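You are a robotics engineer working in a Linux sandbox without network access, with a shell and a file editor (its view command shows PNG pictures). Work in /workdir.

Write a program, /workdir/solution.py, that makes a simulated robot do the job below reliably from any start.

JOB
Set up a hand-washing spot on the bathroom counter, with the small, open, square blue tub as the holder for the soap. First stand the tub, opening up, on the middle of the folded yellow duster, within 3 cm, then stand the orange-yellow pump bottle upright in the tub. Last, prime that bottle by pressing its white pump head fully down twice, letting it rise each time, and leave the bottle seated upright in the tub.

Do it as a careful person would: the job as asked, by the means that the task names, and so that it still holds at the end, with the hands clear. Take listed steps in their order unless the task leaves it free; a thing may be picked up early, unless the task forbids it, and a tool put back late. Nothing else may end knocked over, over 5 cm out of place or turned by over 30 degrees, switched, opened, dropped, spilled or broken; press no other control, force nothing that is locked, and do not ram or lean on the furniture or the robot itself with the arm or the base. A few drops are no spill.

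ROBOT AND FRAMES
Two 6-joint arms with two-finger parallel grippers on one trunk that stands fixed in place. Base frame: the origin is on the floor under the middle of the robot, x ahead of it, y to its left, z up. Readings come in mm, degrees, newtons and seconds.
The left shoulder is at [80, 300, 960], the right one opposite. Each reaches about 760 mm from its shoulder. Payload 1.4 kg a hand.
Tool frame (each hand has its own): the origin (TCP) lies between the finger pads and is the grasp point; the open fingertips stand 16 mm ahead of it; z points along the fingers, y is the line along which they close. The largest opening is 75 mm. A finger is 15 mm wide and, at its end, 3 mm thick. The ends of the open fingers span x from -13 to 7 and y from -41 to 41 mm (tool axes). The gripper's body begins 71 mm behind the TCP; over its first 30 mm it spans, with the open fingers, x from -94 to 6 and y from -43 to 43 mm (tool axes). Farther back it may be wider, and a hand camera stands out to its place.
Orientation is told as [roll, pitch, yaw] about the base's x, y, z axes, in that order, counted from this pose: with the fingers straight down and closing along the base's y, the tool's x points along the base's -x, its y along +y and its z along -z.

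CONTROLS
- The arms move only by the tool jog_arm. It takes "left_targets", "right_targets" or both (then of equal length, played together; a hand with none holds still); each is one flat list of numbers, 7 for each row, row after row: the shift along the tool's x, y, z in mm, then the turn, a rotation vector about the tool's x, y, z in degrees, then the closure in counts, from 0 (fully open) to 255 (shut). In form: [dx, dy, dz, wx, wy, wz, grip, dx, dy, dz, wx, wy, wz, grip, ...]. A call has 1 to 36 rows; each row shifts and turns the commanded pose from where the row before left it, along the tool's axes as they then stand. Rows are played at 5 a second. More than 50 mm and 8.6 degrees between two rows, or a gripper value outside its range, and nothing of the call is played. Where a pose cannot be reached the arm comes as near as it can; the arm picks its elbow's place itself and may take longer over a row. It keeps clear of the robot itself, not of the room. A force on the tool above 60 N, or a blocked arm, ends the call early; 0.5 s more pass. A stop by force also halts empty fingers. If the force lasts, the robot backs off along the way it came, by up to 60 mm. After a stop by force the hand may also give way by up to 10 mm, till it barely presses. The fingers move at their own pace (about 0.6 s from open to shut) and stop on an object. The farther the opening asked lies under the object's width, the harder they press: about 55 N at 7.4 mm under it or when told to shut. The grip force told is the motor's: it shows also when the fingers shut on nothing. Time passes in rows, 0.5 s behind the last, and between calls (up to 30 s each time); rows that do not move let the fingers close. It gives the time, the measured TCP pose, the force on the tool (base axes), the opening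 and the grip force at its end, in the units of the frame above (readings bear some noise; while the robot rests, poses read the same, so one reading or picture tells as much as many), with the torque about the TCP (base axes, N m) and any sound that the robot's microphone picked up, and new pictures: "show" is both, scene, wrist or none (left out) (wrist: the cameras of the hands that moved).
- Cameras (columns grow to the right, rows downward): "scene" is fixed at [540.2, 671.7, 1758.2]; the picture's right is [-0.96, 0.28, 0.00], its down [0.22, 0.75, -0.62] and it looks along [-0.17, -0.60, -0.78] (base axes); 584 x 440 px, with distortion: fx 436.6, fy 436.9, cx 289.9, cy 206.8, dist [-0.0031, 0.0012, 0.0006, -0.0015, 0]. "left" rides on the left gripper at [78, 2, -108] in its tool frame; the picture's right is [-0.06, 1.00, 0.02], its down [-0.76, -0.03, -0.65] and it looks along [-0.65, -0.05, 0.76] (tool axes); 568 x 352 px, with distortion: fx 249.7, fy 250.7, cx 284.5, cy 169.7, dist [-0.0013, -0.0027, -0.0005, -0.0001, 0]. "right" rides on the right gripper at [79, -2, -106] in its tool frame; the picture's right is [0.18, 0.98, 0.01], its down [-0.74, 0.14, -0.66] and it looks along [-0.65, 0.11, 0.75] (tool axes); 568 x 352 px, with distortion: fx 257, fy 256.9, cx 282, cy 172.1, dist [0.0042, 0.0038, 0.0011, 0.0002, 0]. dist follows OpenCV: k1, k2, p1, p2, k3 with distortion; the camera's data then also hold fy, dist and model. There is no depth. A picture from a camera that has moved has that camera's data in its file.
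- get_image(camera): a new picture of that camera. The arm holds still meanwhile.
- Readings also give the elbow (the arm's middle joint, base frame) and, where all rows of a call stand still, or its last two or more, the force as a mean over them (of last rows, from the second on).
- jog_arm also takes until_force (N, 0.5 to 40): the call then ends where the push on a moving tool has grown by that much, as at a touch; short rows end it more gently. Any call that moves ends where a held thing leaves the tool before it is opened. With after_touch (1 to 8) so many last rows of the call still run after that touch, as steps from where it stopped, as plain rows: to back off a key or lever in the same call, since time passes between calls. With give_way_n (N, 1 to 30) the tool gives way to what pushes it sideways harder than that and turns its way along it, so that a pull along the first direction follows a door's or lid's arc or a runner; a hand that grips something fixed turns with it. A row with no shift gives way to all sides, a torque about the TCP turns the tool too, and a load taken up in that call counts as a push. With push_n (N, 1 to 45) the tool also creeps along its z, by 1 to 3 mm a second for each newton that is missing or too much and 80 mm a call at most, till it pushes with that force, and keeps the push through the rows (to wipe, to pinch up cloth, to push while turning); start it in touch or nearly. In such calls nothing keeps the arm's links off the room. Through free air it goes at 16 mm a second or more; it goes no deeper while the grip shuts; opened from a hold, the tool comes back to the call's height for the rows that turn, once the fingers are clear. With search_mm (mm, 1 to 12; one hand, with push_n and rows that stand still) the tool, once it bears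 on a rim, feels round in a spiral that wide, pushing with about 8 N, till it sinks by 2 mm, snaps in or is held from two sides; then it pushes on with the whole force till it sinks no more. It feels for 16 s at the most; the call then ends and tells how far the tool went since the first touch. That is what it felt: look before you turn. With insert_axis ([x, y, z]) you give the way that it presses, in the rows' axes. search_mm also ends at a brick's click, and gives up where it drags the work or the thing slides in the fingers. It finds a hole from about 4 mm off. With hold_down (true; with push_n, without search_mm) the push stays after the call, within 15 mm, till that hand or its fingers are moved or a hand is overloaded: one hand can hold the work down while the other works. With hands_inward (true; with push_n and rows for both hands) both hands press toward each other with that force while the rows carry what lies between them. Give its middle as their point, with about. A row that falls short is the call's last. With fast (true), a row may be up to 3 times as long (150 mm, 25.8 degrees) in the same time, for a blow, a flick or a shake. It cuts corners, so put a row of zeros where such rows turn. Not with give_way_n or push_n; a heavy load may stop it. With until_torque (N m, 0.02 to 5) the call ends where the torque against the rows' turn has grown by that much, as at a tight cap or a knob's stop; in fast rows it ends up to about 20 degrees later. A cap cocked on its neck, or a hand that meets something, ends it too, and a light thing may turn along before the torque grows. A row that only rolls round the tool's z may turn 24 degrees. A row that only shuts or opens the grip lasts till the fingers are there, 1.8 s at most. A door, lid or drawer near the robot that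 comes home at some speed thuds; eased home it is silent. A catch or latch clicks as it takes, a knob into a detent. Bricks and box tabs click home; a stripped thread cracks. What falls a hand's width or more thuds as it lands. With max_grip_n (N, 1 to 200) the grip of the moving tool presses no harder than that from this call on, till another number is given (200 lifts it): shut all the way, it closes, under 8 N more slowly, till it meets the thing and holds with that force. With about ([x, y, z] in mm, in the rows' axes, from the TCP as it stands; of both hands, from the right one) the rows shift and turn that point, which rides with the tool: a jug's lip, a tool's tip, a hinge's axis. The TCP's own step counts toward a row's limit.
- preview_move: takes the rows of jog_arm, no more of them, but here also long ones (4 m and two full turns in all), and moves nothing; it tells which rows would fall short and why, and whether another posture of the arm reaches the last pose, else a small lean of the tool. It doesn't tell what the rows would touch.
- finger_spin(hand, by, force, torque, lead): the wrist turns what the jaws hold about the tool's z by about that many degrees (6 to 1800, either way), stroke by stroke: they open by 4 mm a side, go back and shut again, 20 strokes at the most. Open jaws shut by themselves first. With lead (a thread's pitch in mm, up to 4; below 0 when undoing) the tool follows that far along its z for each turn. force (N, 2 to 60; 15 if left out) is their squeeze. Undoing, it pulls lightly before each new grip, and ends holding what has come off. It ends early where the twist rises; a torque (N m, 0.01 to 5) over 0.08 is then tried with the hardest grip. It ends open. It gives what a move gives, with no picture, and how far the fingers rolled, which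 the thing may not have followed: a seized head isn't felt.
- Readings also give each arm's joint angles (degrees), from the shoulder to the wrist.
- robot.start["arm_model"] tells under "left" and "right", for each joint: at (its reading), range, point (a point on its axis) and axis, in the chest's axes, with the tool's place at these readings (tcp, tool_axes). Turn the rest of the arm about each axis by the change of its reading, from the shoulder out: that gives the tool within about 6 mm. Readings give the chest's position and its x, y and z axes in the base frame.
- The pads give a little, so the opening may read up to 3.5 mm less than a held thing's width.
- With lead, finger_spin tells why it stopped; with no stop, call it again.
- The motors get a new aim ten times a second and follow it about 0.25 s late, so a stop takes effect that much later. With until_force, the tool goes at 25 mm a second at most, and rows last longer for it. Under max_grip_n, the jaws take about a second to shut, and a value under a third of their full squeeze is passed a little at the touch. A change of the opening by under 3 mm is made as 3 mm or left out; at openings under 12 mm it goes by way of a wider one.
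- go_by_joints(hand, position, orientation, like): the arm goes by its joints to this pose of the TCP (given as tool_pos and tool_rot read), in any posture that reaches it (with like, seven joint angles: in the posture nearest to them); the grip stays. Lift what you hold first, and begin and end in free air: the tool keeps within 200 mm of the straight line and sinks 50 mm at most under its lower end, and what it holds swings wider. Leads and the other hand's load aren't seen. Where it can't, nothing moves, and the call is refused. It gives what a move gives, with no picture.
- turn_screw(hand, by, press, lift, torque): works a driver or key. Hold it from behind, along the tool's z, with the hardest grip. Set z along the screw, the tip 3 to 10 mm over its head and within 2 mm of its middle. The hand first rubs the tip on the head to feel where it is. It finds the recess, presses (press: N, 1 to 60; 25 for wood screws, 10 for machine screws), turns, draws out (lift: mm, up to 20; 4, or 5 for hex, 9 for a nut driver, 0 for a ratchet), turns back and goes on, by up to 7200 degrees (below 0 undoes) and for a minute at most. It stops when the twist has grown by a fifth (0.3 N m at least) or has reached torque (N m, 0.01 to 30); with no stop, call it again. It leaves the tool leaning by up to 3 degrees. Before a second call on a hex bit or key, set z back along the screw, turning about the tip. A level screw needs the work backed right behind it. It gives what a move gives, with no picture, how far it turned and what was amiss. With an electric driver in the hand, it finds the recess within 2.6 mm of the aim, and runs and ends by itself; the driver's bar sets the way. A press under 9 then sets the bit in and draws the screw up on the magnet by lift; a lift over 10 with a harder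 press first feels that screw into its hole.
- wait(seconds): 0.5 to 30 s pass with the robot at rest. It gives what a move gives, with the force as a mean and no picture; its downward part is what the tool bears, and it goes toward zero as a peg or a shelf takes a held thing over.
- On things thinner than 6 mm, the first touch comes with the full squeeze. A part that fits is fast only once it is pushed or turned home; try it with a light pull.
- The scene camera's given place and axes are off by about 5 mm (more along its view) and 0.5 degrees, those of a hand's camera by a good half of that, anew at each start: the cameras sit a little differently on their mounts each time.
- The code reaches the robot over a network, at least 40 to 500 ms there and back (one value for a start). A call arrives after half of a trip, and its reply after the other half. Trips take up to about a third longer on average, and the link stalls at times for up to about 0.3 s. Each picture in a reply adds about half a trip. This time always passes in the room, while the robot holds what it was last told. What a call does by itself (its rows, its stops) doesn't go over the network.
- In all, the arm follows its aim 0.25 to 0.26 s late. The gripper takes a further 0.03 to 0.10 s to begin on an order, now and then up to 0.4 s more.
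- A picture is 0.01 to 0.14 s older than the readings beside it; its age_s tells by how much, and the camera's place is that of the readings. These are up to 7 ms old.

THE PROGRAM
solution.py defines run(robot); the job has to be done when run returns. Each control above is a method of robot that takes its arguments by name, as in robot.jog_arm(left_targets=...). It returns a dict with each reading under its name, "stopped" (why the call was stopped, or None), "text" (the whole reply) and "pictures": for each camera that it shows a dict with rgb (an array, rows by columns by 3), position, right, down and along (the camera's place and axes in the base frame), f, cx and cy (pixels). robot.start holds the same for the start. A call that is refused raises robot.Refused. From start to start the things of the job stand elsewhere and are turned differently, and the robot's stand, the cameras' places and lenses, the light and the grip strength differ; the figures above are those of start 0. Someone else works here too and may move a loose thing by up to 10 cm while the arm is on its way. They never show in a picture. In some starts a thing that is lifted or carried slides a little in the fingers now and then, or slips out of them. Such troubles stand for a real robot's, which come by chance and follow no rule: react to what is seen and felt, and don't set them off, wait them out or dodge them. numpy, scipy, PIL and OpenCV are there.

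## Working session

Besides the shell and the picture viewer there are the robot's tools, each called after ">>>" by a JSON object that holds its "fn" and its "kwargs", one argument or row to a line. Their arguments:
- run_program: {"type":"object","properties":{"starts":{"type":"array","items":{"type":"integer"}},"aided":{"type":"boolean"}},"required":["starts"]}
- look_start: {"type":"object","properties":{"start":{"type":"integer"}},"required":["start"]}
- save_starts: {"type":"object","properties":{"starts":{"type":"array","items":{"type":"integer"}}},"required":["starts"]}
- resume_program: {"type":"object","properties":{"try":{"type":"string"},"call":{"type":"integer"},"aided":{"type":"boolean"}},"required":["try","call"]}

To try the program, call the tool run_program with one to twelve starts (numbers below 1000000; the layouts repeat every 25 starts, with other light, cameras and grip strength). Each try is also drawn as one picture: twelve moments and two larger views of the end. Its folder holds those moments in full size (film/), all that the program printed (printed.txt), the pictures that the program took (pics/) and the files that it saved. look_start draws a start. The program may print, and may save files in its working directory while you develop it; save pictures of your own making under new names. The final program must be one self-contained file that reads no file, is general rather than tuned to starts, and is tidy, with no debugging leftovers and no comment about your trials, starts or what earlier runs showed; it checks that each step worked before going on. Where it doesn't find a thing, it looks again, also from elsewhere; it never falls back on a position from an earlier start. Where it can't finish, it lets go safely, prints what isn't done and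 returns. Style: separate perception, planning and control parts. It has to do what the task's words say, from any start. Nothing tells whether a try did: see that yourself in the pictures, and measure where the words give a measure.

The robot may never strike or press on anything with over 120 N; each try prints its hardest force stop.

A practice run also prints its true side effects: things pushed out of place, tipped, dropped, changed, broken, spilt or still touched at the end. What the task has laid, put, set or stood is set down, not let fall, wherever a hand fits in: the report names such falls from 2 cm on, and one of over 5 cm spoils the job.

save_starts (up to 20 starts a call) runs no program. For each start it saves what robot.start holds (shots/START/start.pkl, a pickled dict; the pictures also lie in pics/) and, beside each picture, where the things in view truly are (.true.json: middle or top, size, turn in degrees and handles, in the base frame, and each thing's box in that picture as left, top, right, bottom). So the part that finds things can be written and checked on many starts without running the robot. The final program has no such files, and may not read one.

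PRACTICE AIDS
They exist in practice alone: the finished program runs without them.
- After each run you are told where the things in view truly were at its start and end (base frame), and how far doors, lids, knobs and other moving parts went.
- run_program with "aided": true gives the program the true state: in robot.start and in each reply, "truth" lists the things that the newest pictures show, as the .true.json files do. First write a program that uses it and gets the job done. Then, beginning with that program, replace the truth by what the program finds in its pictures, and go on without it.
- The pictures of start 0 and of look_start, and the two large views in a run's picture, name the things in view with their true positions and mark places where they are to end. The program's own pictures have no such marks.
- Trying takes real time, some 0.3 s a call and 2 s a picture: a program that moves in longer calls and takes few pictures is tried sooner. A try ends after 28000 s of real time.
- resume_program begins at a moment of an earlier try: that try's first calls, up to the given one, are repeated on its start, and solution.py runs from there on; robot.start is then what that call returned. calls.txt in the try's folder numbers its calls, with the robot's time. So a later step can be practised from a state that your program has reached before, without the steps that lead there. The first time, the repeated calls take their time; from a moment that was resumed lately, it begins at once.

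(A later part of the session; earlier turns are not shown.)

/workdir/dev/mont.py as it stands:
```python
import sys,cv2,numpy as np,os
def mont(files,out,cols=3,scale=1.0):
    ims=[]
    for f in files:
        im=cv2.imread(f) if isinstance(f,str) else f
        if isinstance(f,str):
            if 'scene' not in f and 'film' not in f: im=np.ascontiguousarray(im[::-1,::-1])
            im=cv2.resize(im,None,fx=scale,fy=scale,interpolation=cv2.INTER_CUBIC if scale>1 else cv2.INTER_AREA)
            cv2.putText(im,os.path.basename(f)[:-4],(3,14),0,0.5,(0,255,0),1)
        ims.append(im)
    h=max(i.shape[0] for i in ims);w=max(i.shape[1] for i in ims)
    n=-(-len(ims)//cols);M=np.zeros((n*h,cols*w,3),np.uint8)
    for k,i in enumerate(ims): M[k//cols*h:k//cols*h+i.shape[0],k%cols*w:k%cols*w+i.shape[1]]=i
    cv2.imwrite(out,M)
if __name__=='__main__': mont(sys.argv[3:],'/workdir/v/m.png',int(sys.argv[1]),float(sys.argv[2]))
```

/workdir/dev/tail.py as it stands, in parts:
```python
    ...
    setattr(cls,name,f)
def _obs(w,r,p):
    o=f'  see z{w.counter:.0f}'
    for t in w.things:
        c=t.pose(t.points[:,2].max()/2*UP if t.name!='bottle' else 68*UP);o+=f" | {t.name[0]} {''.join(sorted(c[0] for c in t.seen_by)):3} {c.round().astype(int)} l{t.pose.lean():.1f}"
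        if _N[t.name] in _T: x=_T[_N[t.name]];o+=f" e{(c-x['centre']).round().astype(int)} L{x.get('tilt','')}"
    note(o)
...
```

>>> {"fn": "run_program", "kwargs": {
  "starts": [0,1,2,5,6,7],
  "aided": true
}}

```text
start 0: the program ran to its end; ended at 132 s after 140 calls; force stops 0; side effects: hand wash pump bottle pump is still touched; picture: runs/011_start0/film.png
truly, at the start (base frame, mm): detergent cup middle [473.0, -276.0, 906.0], turned 122.0 degrees; folded duster middle [488.0, 288.0, 888.0]; hand wash pump bottle middle [537.0, 19.0, 946.0], turned -59.0 degrees; hand wash pump bottle pump middle [532.0, 16.0, 1042.0], slid to -0.0 (shut 0.0, open 12.0); spectacles middle [657.0, 226.0, 899.0], turned -107.0 degrees; dental retainer middle [666.0, 403.0, 883.0], turned -12.0 degrees; counter top right drawer middle [579.0, -560.0, 709.0], slid to 0.0 (shut 0.0, open 391.0); tablet middle [631.0, -24.0, 884.0], turned 93.0 degrees; pill dish middle [622.0, -13.0, 884.0], turned -15.0 degrees; rinsing cup middle [706.0, -135.0, 916.0], turned -50.0 degrees; silver bangle middle [690.0, 89.0, 882.0], turned -4.0 degrees; tablet middle [625.0, -1.0, 884.0], turned -15.0 degrees; ultrasonic cleaner start button middle [739.0, 186.0, 925.0], slid to -0.0 (shut 0.0, open 3.0)
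truly, at the end (base frame, mm): detergent cup middle [492.0, 298.0, 919.0], turned -180.0 degrees; folded duster middle [488.0, 288.0, 887.0]; hand wash pump bottle middle [498.0, 286.0, 963.0], turned -29.0 degrees; washer cup top [493.0, 299.0, 896.0], turned -180.0 degrees; hand wash pump bottle pump middle [493.0, 279.0, 1059.0], slid to -0.0 (shut 0.0, open 12.0); spectacles middle [657.0, 226.0, 899.0], turned -107.0 degrees; dental retainer middle [666.0, 403.0, 883.0], turned -12.0 degrees; ultrasonic cleaner start button middle [739.0, 186.0, 925.0], slid to -0.0 (shut 0.0, open 3.0); silver bangle middle [690.0, 89.0, 882.0], turned -4.0 degrees; ultrasonic cleaner middle [805.0, 236.0, 931.0], turned -94.0 degrees; ultrasonic cleaner lid middle [830.0, 234.0, 987.0], turned to -0.0 degrees (shut 0.0, open 98.0); tablet middle [625.0, -1.0, 884.0], turned -15.0 degrees; ultraviolet steriliser start button middle [776.0, 454.0, 910.0], slid to -0.0 (shut 0.0, open 3.0); pill dish middle [622.0, -13.0, 884.0], turned -15.0 degrees; tablet middle [608.0, -20.0, 884.0], turned -123.0 degrees; tablet middle [631.0, -24.0, 884.0], turned 93.0 degrees
truly, parts that move: hand wash pump bottle pump slides from 0 (shut) to 12 (open) mm: -0 at the start, -0 to -0 on the way, -0 at the end; counter top right drawer slides from 0 (shut) to 391 (open) mm: 0 at the start, 0 to 0 on the way, 0 at the end; ultrasonic cleaner start button slides from 0 (shut) to 3 (open) mm: -0 at the start, -0 to -0 on the way, -0 at the end; hair dryer switch slides from 0 (shut) to 18 (open) mm: 0 at the start, 0 to 0 on the way, 0 at the end; straightener jaw turns from 0 (shut) to 10 (open) degrees: -0 at the start, -0 to -0 on the way, -0 at the end; facial steamer switch slides from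 0 (shut) to 12 (open) mm: 0 at the start, 0 to 0 on the way, 0 at the end; counter right door turns from 0 (shut) to 105 (open) degrees: 0 at the start, 0 to 0 on the way, 0 at the end; ultrasonic cleaner lid turns from 0 (shut) to 98 (open) degrees: -0 at the start, -0 to -0 on the way, -0 at the end
CRASH obot.get_image(camera=side)["pictures"], world.bottle)
    ~~~~~~~~~~~~~^^^^^^^^^^^^^^^^^^^^^^^^^^^^^^^^^^^^^^^^^^^^^^^^^^^^^^^^^^^^^
  File "solution.py", line 1361, in f
    if after: after(s,r,*a,**k)
              ~~~~~^^^^^^^^^^^^
TypeError: _obs() takes 3 positional arguments but 4 were  x1

start 1: the program ran to its end; ended at 143 s after 144 calls; force stops 0; side effects: hand wash pump bottle pump is still touched; picture: runs/011_start1/film.png
truly, at the start (base frame, mm): detergent cup middle [584.0, -211.0, 899.0], turned -63.0 degrees; folded duster middle [479.0, 318.0, 881.0]; hand wash pump bottle middle [617.0, 157.0, 940.0], turned 111.0 degrees; washer cup top [584.0, -211.0, 876.0], turned -63.0 degrees; hand wash pump bottle pump middle [622.0, 159.0, 1036.0], slid to -0.0 (shut 0.0, open 12.0); spectacles middle [647.0, 383.0, 893.0], turned -68.0 degrees; silver bangle middle [688.0, 225.0, 876.0], turned 12.0 degrees; dental retainer middle [637.0, 532.0, 876.0], turned -41.0 degrees; counter top right drawer middle [726.0, -428.0, 703.0], slid to 0.0 (shut 0.0, open 391.0); tablet middle [686.0, 122.0, 878.0], turned -125.0 degrees; rinsing cup middle [715.0, -14.0, 909.0], turned -9.0 degrees; tablet middle [705.0, 140.0, 878.0], turned -17.0 degrees; pill dish middle [701.0, 128.0, 877.0], turned -17.0 degrees; ultrasonic cleaner start button middle [748.0, 333.0, 919.0], slid to -0.0 (shut 0.0, open 3.0); tablet middle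 [710.0, 117.0, 878.0], turned 91.0 degrees
truly, at the end (base frame, mm): detergent cup middle [484.0, 322.0, 912.0], turned 3.0 degrees; folded duster middle [480.0, 318.0, 880.0]; hand wash pump bottle middle [491.0, 326.0, 956.0], turned 108.0 degrees; washer cup top [484.0, 322.0, 888.0], turned 3.0 degrees; hand wash pump bottle pump middle [496.0, 329.0, 1052.0], slid to -0.0 (shut 0.0, open 12.0); spectacles middle [647.0, 383.0, 893.0], turned -68.0 degrees; silver bangle middle [688.0, 225.0, 876.0], turned 12.0 degrees; ultrasonic cleaner start button middle [748.0, 333.0, 919.0], slid to -0.0 (shut 0.0, open 3.0); dental retainer middle [637.0, 532.0, 876.0], turned -41.0 degrees; tablet middle [705.0, 140.0, 878.0], turned -17.0 degrees; tablet middle [686.0, 122.0, 878.0], turned -125.0 degrees; pill dish middle [701.0, 128.0, 877.0], turned -17.0 degrees; tablet middle [710.0, 117.0, 878.0], turned 91.0 degrees; ultrasonic cleaner middle [803.0, 395.0, 924.0], turned -84.0 degrees; ultrasonic cleaner lid middle [828.0, 398.0, 981.0], turned to -0.0 degrees (shut 0.0, open 98.0); facial steamer switch middle [789.0, 118.0, 916.0], slid to 0.0 (shut 0.0, open 12.0)
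truly, parts that move: hand wash pump bottle pump slides from 0 (shut) to 12 (open) mm: -0 at the start, -0 to -0 on the way, -0 at the end; counter top right drawer slides from 0 (shut) to 391 (open) mm: 0 at the start, 0 to 0 on the way, 0 at the end; ultrasonic cleaner start button slides from 0 (shut) to 3 (open) mm: -0 at the start, -0 to -0 on the way, -0 at the end; hair dryer switch slides from 0 (shut) to 18 (open) mm: 0 at the start, 0 to 0 on the way, 0 at the end; straightener jaw turns from 0 (shut) to 10 (open) degrees: -0 at the start, -0 to -0 on the way, -0 at the end; facial steamer switch slides from 0 (shut) to 12 (open) mm: 0 at the start, 0 to 0 on the way, 0 at the end; ultrasonic cleaner lid turns from 0 (shut) to 98 (open) degrees: -0 at the start, -0 to -0 on the way, -0 at the end
CRASH obot.get_image(camera=side)["pictures"], world.bottle)
    ~~~~~~~~~~~~~^^^^^^^^^^^^^^^^^^^^^^^^^^^^^^^^^^^^^^^^^^^^^^^^^^^^^^^^^^^^^
  File "solution.py", line 1361, in f
    if after: after(s,r,*a,**k)
              ~~~~~^^^^^^^^^^^^
TypeError: _obs() takes 3 positional arguments but 4 were  x1

start 2: the program ran to its end; ended at 158 s after 160 calls; force stops 0; side effects: hand wash pump bottle pump is still touched; picture: runs/011_start2/film.png
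truly, at the start (base frame, mm): detergent cup middle [526.0, -292.0, 904.0], turned 84.0 degrees; folded duster middle [451.0, 252.0, 886.0]; hand wash pump bottle middle [565.0, -55.0, 945.0], turned -152.0 degrees; washer cup top [526.0, -292.0, 881.0], turned 84.0 degrees; hand wash pump bottle pump middle [562.0, -50.0, 1040.0], slid to -0.0 (shut 0.0, open 12.0); spectacles middle [644.0, 198.0, 897.0], turned -92.0 degrees; rinsing cup middle [640.0, -190.0, 914.0], turned -21.0 degrees; dental retainer middle [660.0, 343.0, 881.0], turned -2.0 degrees; silver bangle middle [598.0, 59.0, 881.0], turned 6.0 degrees; toothbrush middle [649.0, 508.0, 885.0], turned -94.0 degrees; tablet middle [623.0, -40.0, 883.0], turned -121.0 degrees; ultrasonic cleaner start button middle [699.0, 151.0, 924.0], slid to -0.0 (shut 0.0, open 3.0); pill dish middle [637.0, -33.0, 882.0], turned -13.0 degrees; tablet middle [647.0, -43.0, 883.0], turned 95.0 degrees; counter top right drawer middle [564.0, -599.0, 708.0], slid to 0.0 (shut 0.0, open 391.0); hair dryer middle [713.0, -379.0, 914.0], turned -92.0 degrees
truly, at the end (base frame, mm): detergent cup middle [448.0, 252.0, 918.0], turned 175.0 degrees; folded duster middle [451.0, 252.0, 885.0]; hand wash pump bottle middle [457.0, 257.0, 962.0], turned -88.0 degrees; washer cup top [447.0, 252.0, 894.0], turned 175.0 degrees; hand wash pump bottle pump middle [454.0, 258.0, 1058.0], slid to -0.0 (shut 0.0, open 12.0); spectacles middle [644.0, 198.0, 897.0], turned -92.0 degrees; dental retainer middle [660.0, 343.0, 881.0], turned -2.0 degrees; ultrasonic cleaner start button middle [699.0, 151.0, 924.0], slid to -0.0 (shut 0.0, open 3.0); silver bangle middle [614.0, 72.0, 881.0], turned 1.0 degrees; ultrasonic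 cleaner middle [763.0, 203.0, 929.0], turned -92.0 degrees; ultrasonic cleaner lid middle [788.0, 202.0, 986.0], turned to -0.0 degrees (shut 0.0, open 98.0); ultraviolet steriliser start button middle [727.0, 420.0, 909.0], slid to -0.0 (shut 0.0, open 3.0); tablet middle [640.0, -20.0, 883.0], turned -13.0 degrees; toothbrush middle [649.0, 508.0, 885.0], turned -94.0 degrees; tablet middle [623.0, -40.0, 883.0], turned -121.0 degrees; pill dish middle [637.0, -33.0, 882.0], turned -13.0 degrees
truly, parts that move: hand wash pump bottle pump slides from 0 (shut) to 12 (open) mm: -0 at the start, -0 to -0 on the way, -0 at the end; ultrasonic cleaner start button slides from 0 (shut) to 3 (open) mm: -0 at the start, -0 to -0 on the way, -0 at the end; counter top right drawer slides from 0 (shut) to 391 (open) mm: 0 at the start, 0 to 0 on the way, 0 at the end; facial steamer switch slides from 0 (shut) to 12 (open) mm: 0 at the start, 0 to 0 on the way, 0 at the end; hair dryer switch slides from 0 (shut) to 18 (open) mm: 0 at the start, 0 to 0 on the way, 0 at the end; ultrasonic cleaner lid turns from 0 (shut) to 98 (open) degrees: -0 at the start, -0 to -0 on the way, -0 at the end; ultraviolet steriliser start button slides from 0 (shut) to 3 (open) mm: -0 at the start, -0 to -0 on the way, -0 at the end
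the left hand stopped: stopped in row 7 (left hand): the held thing left the tool; the commanded pose is now the measured one x1 / CRASH obot.get_image(camera=side)["pictures"], world.bottle)
    ~~~~~~~~~~~~~^^^^^^^^^^^^^^^^^^^^^^^^^^^^^^^^^^^^^^^^^^^^^^^^^^^^^^^^^^^^^
  File "solution.py", line 1361, in f
    if after: after(s,r,*a,**k)
              ~~~~~^^^^^^^^^^^^
TypeError: _obs() takes 3 positional arguments but 4 were  x1

start 5: the program ran to its end; ended at 150 s after 154 calls; force stops 0; side effects: hand wash pump bottle pump is still touched; picture: runs/011_start5/film.png
truly, at the start (base frame, mm): detergent cup middle [473.0, -182.0, 906.0], turned -43.0 degrees; folded duster middle [438.0, 273.0, 888.0]; hand wash pump bottle middle [507.0, 22.0, 946.0], turned -126.0 degrees; hand wash pump bottle pump middle [502.0, 25.0, 1042.0], slid to -0.0 (shut 0.0, open 12.0); silver bangle middle [604.0, 144.0, 882.0], turned -46.0 degrees; spectacles middle [633.0, 284.0, 899.0], turned -91.0 degrees; tablet middle [598.0, 34.0, 884.0], turned -119.0 degrees; tablet middle [615.0, 54.0, 884.0], turned -11.0 degrees; pill dish middle [612.0, 41.0, 884.0], turned -11.0 degrees; tablet middle [622.0, 31.0, 884.0], turned 97.0 degrees; dental retainer middle [642.0, 447.0, 883.0], turned 1.0 degrees; ultrasonic cleaner start button middle [693.0, 257.0, 925.0], slid to -0.0 (shut 0.0, open 3.0); counter top right drawer middle [605.0, -500.0, 709.0], slid to 0.0 (shut 0.0, open 391.0); rinsing cup middle [682.0, -96.0, 916.0], turned -41.0 degrees; counter left door middle [405.0, 276.0, 466.0], turned to 0.0 degrees (shut 0.0, open 105.0)
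truly, at the end (base frame, mm): detergent cup middle [442.0, 273.0, 920.0], turned -2.0 degrees; folded duster middle [438.0, 273.0, 887.0]; hand wash pump bottle middle [448.0, 277.0, 964.0], turned -99.0 degrees; washer cup top [441.0, 273.0, 896.0], turned -2.0 degrees; hand wash pump bottle pump middle [445.0, 279.0, 1060.0], slid to -0.0 (shut 0.0, open 12.0); spectacles middle [633.0, 284.0, 899.0], turned -91.0 degrees; silver bangle middle [604.0, 144.0, 882.0], turned -46.0 degrees; ultrasonic cleaner start button middle [693.0, 257.0, 925.0], slid to -0.0 (shut 0.0, open 3.0); dental retainer middle [642.0, 447.0, 883.0], turned 1.0 degrees; tablet middle [615.0, 54.0, 884.0], turned -11.0 degrees; tablet middle [598.0, 34.0, 884.0], turned -119.0 degrees; pill dish middle [612.0, 41.0, 884.0], turned -11.0 degrees; ultrasonic cleaner middle [753.0, 313.0, 931.0], turned -89.0 degrees; ultrasonic cleaner lid middle [778.0, 314.0, 987.0], turned to -0.0 degrees (shut 0.0, open 98.0); tablet middle [622.0, 31.0, 884.0], turned 97.0 degrees; facial steamer switch middle [715.0, 39.0, 923.0], slid to 0.0 (shut 0.0, open 12.0)
truly, parts that move: hand wash pump bottle pump slides from 0 (shut) to 12 (open) mm: -0 at the start, -0 to -0 on the way, -0 at the end; ultrasonic cleaner start button slides from 0 (shut) to 3 (open) mm: -0 at the start, -0 to -0 on the way, -0 at the end; counter top right drawer slides from 0 (shut) to 391 (open) mm: 0 at the start, 0 to 0 on the way, 0 at the end; counter left door turns from 0 (shut) to 105 (open) degrees: 0 at the start, 0 to 0 on the way, 0 at the end; hair dryer switch slides from 0 (shut) to 18 (open) mm: 0 at the start, 0 to 0 on the way, 0 at the end; facial steamer switch slides from 0 (shut) to 12 (open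) mm: 0 at the start, 0 to 0 on the way, 0 at the end; counter right door turns from 0 (shut) to 105 (open) degrees: 0 at the start, 0 to 0 on the way, 0 at the end; ultrasonic cleaner lid turns from 0 (shut) to 98 (open) degrees: -0 at the start, -0 to -0 on the way, -0 at the end
CRASH obot.get_image(camera=side)["pictures"], world.bottle)
    ~~~~~~~~~~~~~^^^^^^^^^^^^^^^^^^^^^^^^^^^^^^^^^^^^^^^^^^^^^^^^^^^^^^^^^^^^^
  File "solution.py", line 1361, in f
    if after: after(s,r,*a,**k)
              ~~~~~^^^^^^^^^^^^
TypeError: _obs() takes 3 positional arguments but 4 were  x1

start 6: the program ran to its end; ended at 108 s after 109 calls; force stops 0; side effects: hand wash pump bottle pump is still touched; picture: runs/011_start6/film.png
truly, at the start (base frame, mm): detergent cup middle [471.0, -132.0, 913.0], turned -97.0 degrees; folded duster middle [459.0, 220.0, 895.0]; hand wash pump bottle middle [583.0, 35.0, 953.0], turned 158.0 degrees; washer cup top [471.0, -132.0, 889.0], turned -97.0 degrees; hand wash pump bottle pump middle [585.0, 40.0, 1049.0], slid to -0.0 (shut 0.0, open 12.0); spectacles middle [614.0, 316.0, 906.0], turned -97.0 degrees; rinsing cup middle [638.0, -38.0, 923.0], turned 35.0 degrees; dental retainer middle [634.0, 456.0, 890.0], turned 7.0 degrees; silver bangle middle [663.0, 172.0, 889.0], turned 10.0 degrees; counter top right drawer middle [685.0, -490.0, 716.0], slid to 0.0 (shut 0.0, open 391.0); ultrasonic cleaner start button middle [702.0, 272.0, 932.0], slid to -0.0 (shut 0.0, open 3.0); tablet middle [648.0, 76.0, 891.0], turned -135.0 degrees; tablet middle [669.0, 91.0, 891.0], turned -27.0 degrees; pill dish middle [663.0, 80.0, 891.0], turned -27.0 degrees; hair dryer middle [797.0, -249.0, 923.0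], turned -83.0 degrees; counter left door middle [414.0, 264.0, 473.0], turned to 0.0 degrees (shut 0.0, open 105.0)
truly, at the end (base frame, mm): detergent cup middle [456.0, 216.0, 927.0], turned -100.0 degrees; folded duster middle [459.0, 220.0, 894.0]; hand wash pump bottle middle [454.0, 217.0, 972.0], turned 179.0 degrees; washer cup top [456.0, 216.0, 904.0], turned -100.0 degrees; hand wash pump bottle pump middle [453.0, 221.0, 1067.0], slid to -0.0 (shut 0.0, open 12.0); spectacles middle [614.0, 316.0, 906.0], turned -97.0 degrees; silver bangle middle [663.0, 172.0, 889.0], turned 10.0 degrees; ultrasonic cleaner start button middle [702.0, 272.0, 932.0], slid to -0.0 (shut 0.0, open 3.0); tablet middle [648.0, 76.0, 891.0], turned -135.0 degrees; tablet middle [669.0, 91.0, 891.0], turned -27.0 degrees; pill dish middle [663.0, 80.0, 891.0], turned -27.0 degrees; tablet middle [670.0, 67.0, 891.0], turned 81.0 degrees; rinsing cup middle [638.0, -38.0, 923.0], turned 35.0 degrees; facial steamer switch middle [745.0, 56.0, 930.0], slid to 0.0 (shut 0.0, open 12.0); dental retainer middle [634.0, 456.0, 890.0], turned 7.0 degrees; ultrasonic cleaner middle [757.0, 333.0, 938.0], turned -83.0 degrees
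truly, parts that move: hand wash pump bottle pump slides from 0 (shut) to 12 (open) mm: -0 at the start, -0 to -0 on the way, -0 at the end; counter top right drawer slides from 0 (shut) to 391 (open) mm: 0 at the start, 0 to 0 on the way, 0 at the end; ultrasonic cleaner start button slides from 0 (shut) to 3 (open) mm: -0 at the start, -0 to -0 on the way, -0 at the end; counter left door turns from 0 (shut) to 105 (open) degrees: 0 at the start, 0 to 0 on the way, 0 at the end; facial steamer switch slides from 0 (shut) to 12 (open) mm: 0 at the start, 0 to 0 on the way, 0 at the end; hair dryer switch slides from 0 (shut) to 18 (open) mm: 0 at the start, 0 to 0 on the way, 0 at the end; counter right door turns from 0 (shut) to 105 (open) degrees: 0 at the start, 0 to 0 on the way, 0 at the end; ultrasonic cleaner lid turns from 0 (shut) to 98 (open) degrees: -0 at the start, -0 to -0 on the way, -0 at the end
CRASH obot.get_image(camera=side)["pictures"], world.bottle)
    ~~~~~~~~~~~~~^^^^^^^^^^^^^^^^^^^^^^^^^^^^^^^^^^^^^^^^^^^^^^^^^^^^^^^^^^^^^
  File "solution.py", line 1361, in f
    if after: after(s,r,*a,**k)
              ~~~~~^^^^^^^^^^^^
TypeError: _obs() takes 3 positional arguments but 4 were  x1

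start 7: the program ran to its end; ended at 118 s after 119 calls; force stops 0; side effects: hand wash pump bottle pump is still touched; picture: runs/011_start7/film.png
truly, at the start (base frame, mm): detergent cup middle [460.0, -195.0, 906.0], turned 72.0 degrees; folded duster middle [475.0, 95.0, 888.0]; hand wash pump bottle middle [539.0, -107.0, 946.0], turned 146.0 degrees; washer cup top [460.0, -195.0, 882.0], turned 72.0 degrees; hand wash pump bottle pump middle [542.0, -103.0, 1042.0], slid to -0.0 (shut 0.0, open 12.0); spectacles middle [630.0, 187.0, 899.0], turned -63.0 degrees; tablet middle [619.0, -84.0, 884.0], turned -128.0 degrees; dental retainer middle [693.0, 314.0, 883.0], turned -4.0 degrees; pill dish middle [634.0, -79.0, 884.0], turned -20.0 degrees; tablet middle [643.0, -90.0, 884.0], turned 88.0 degrees; rinsing cup middle [690.0, -188.0, 916.0], turned -33.0 degrees; tablet middle [638.0, -67.0, 884.0], turned -20.0 degrees; toothbrush middle [682.0, 480.0, 884.0], turned -96.0 degrees
truly, at the end (base frame, mm): detergent cup middle [482.0, 96.0, 919.0], turned 131.0 degrees; folded duster middle [475.0, 94.0, 887.0]; hand wash pump bottle middle [505.0, 101.0, 963.0], turned 101.0 degrees; washer cup top [481.0, 96.0, 896.0], turned 131.0 degrees; hand wash pump bottle pump middle [515.0, 102.0, 1057.0], slid to 1.4 (shut 0.0, open 12.0); spectacles middle [630.0, 187.0, 899.0], turned -63.0 degrees; silver bangle middle [678.0, 24.0, 882.0], turned -4.0 degrees; tablet middle [638.0, -67.0, 884.0], turned -20.0 degrees; ultrasonic cleaner start button middle [727.0, 121.0, 925.0], slid to -0.0 (shut 0.0, open 3.0); tablet middle [619.0, -84.0, 884.0], turned -128.0 degrees; pill dish middle [634.0, -79.0, 884.0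], turned -20.0 degrees; tablet middle [643.0, -90.0, 884.0], turned 88.0 degrees; facial steamer switch middle [730.0, -98.0, 923.0], slid to 0.0 (shut 0.0, open 12.0); ultrasonic cleaner middle [792.0, 172.0, 931.0], turned -94.0 degrees; ultrasonic cleaner lid middle [817.0, 170.0, 987.0], turned to -0.0 degrees (shut 0.0, open 98.0); dental retainer middle [693.0, 314.0, 883.0], turned -4.0 degrees
truly, parts that move: hand wash pump bottle pump slides from 0 (shut) to 12 (open) mm: -0 at the start, -0 to 1.4 on the way, 1.4 at the end; facial steamer switch slides from 0 (shut) to 12 (open) mm: 0 at the start, 0 to 0 on the way, 0 at the end; counter top right drawer slides from 0 (shut) to 391 (open) mm: 0 at the start, 0 to 0 on the way, 0 at the end; hair dryer switch slides from 0 (shut) to 18 (open) mm: 0 at the start, 0 to 0 on the way, 0 at the end; ultrasonic cleaner start button slides from 0 (shut) to 3 (open) mm: -0 at the start, -0 to -0 on the way, -0 at the end; ultrasonic cleaner lid turns from 0 (shut) to 98 (open) degrees: -0 at the start, -0 to -0 on the way, -0 at the end
the tub is not where it was x1 / CRASH obot.get_image(camera=side)["pictures"], world.bottle)
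    ~~~~~~~~~~~~~^^^^^^^^^^^^^^^^^^^^^^^^^^^^^^^^^^^^^^^^^^^^^^^^^^^^^^^^^^^^^
  File "solution.py", line 1361, in f
    if after: after(s,r,*a,**k)
              ~~~~~^^^^^^^^^^^^
TypeError: _obs() takes 3 positional arguments but 4 were  x1
```

```bash
cd /workdir/dev; sed -i 's/^def _obs(w,r,p):/def _obs(w,r,p,wanted=None):\n    if wanted: return/' tail.py; cd ..; grep -m1 -B9 -A12 '!! stopped' runs/011_start2/notes.txt | cut -c1-175 | sed 's/| d .* L | t/| t/'; echo; grep -A100 'transfer bottle' runs/011_start7/notes.txt | grep '^\[' | tail -19 | cut -c1-175 | sed 's/| d .* L | t/| t/'
```

```text
[91]   move l [564.5 -58.2 962. ] lag [-0.7  1.5  3.2] f [-8.6  5.1 -1.4] w 75.0  t 89.9
[91]   settle l [564.5 -58.2 962. ] lag [-0.7  1.5  3.2] f [-8.6  5.1 -1.4] w 75.0  t 89.9
[93]   see z874 | t     [450 251 920] l2.6 e[ 3 -1 -2] L1 | b ls  [566 -60 941] l0.2 e[ 1 -5 -4] L0
[94]   settle l [564.5 -60.3 959.5] lag [-1.6  0.8  4.1] f [-7.  5.  0.] w 75.0  t 91.2
[95]   grip l [565.8 -59.3 960.6] lag [-0.3  1.8  5.2] f [-3.3  2.5 -0.1] w 58.2 58.2 t 92.4
[96]   move l [567.9 -61.2 987.3] lag [ -4.6   2.9 -43.6] f [ 3.8 -2.5 -4.8] w 58.2  t 94.7
[98]   see z874 | t s   [451 251 920] l2.7 e[ 4 -1 -2] L1 | b ls  [567 -62 968] l0.6 e[ 0 -5 -2] L1
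[98] put
[98]   route [[452.0, 252.0, 1088.0], [452.0, 252.0, 1058.0]]
[99] !! stopped stopped in row 7 (left hand): the held thing left the tool; the commanded pose is now the measured one
[99] TROUBLE in move the left hand stopped: stopped in row 7 (left hand): the held thing left the tool; the commanded pose is now the measured one
[99] PRINT Trying again: the left hand stopped: stopped in row 7 (left hand): the held thing left the tool; the commanded pose is now the measured one
[99] recover
[100]   grip l [ 528.8   59.4 1058.3] lag [0. 0. 0.] f [ 0.6  0.  -0.5] w 0.0 0.0 t 98.7
[101]   grip l [ 528.8   59.3 1058.3] lag [ 0.  -0.1  0. ] f [-1.5  0.2 -1.1] w 74.8 74.8 t 100.1
[102]   move l [ 426.3  106.4 1086.6] lag [ 2.1 -0.3  3.2] f [ 3.  -0.2  1.3] w 74.8  t 102.9
[102] park
[102]   route [[336.0, 253.0, 1091.0], [245.0, 400.0, 1035.0]]
[103]   move l [ 243.4  399.2 1034. ] lag [-1.5 -0.6 -1.2] f [ 0.1 -3.2 -3.2] w 74.8  t 106.2
[103] park
[106]   see z874 | t lrs [448 251 921] l2.9 e[ 1 -1 -1] L1 | b s   [552  16 942] l0.0 e[-3 -7 -3] L0
[106] transfer bottle left -20 69 0 None -7

[91] park
[91]   route [[394.0, 18.0, 1042.0], [245.0, -400.0, 1065.0], [245.0, -400.0, 1035.0]]
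[92]   move r [ 244.4 -399.9 1035.4] lag [-0.7  0.   0.1] f [ 1.6 -1.2  2.5] w 74.9  t 97.4
[95]   loosen tub
[95]   see z874 | t lr  [472 102 921] l1.3 e[-7  7  0] L2 | b rs  [473 100 963] l0.3 e[-2  0 -2] L2
[95] prime
[95] presser ('left', 36)
[96]   move l [ 413.8  121.  1063.9] lag [-0.7  0.6  1. ] f [-4.5  2.1 -4.2] w 74.9  t 102.1
[99]   see z873 | t lr  [473 100 920] l1.4 e[-6  5 -1] L2 | b rs  [473 100 962] l0.4 e[-2  0 -3] L2
[100]   move l [ 502.1   76.6 1035.9] lag [-1.2  1.8  4.4] f [-7.1  3.1 -3.3] w 74.9  t 106.1
[100] stroke
[101]   settle l [ 504.    75.1 1031.6] lag [-0.6  1.8  4.6] f [ 1.6 -1.3  3. ] w 74.9  t 107.0
[104]   see z873 | t r   [473  99 920] l1.4 e[-9  5 -1] L5 | b l   [473 101 962] l0.7 e[-37   5  -3] L8
[108]   settle l [ 503.5   74.7 1028.6] lag [ 0.3 -0.1 -8.2] f [ 7.1 -3.   2.8] w 74.9  t 111.3
[111]   see z872 | t r   [472 100 920] l1.4 e[-9  4  0] L2 | b     [472 101 961] l0.6 e[-33   0  -2] L2
[118]   lower_onto l [ 504.6   73.8 1010.6] lag [ 2.  -1.2  1.7] f [ 6.4 -3.2  3.7] w 74.9 -5.6 t 118.0
[119] Traceback (most recent call last):
[119] PRINT CRASH obot.get_image(camera=side)["pictures"], world.bottle)
[119] cpu 6.258317046
```

```bash
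cd /workdir/dev; python rp.py 011_start7:99lL,104lr,111ls
```

```text
011_start7 99 z873 | d lrs l0 e[-3  1 -4] | t lr  l1 e[-6  5 -1] | b rs  l0 e[-2  0 -3]
011_start7 104 z873 | d rs  l0 e[-3  1 -4] | t r   l1 e[-9  5 -1] | b l   l1 e[-37   5  -3]
011_start7 111 z872 | d rs  l0 e[-3  1 -4] | t r   l1 e[-9  4  0] | b     l1 e[-33   0  -2]
```

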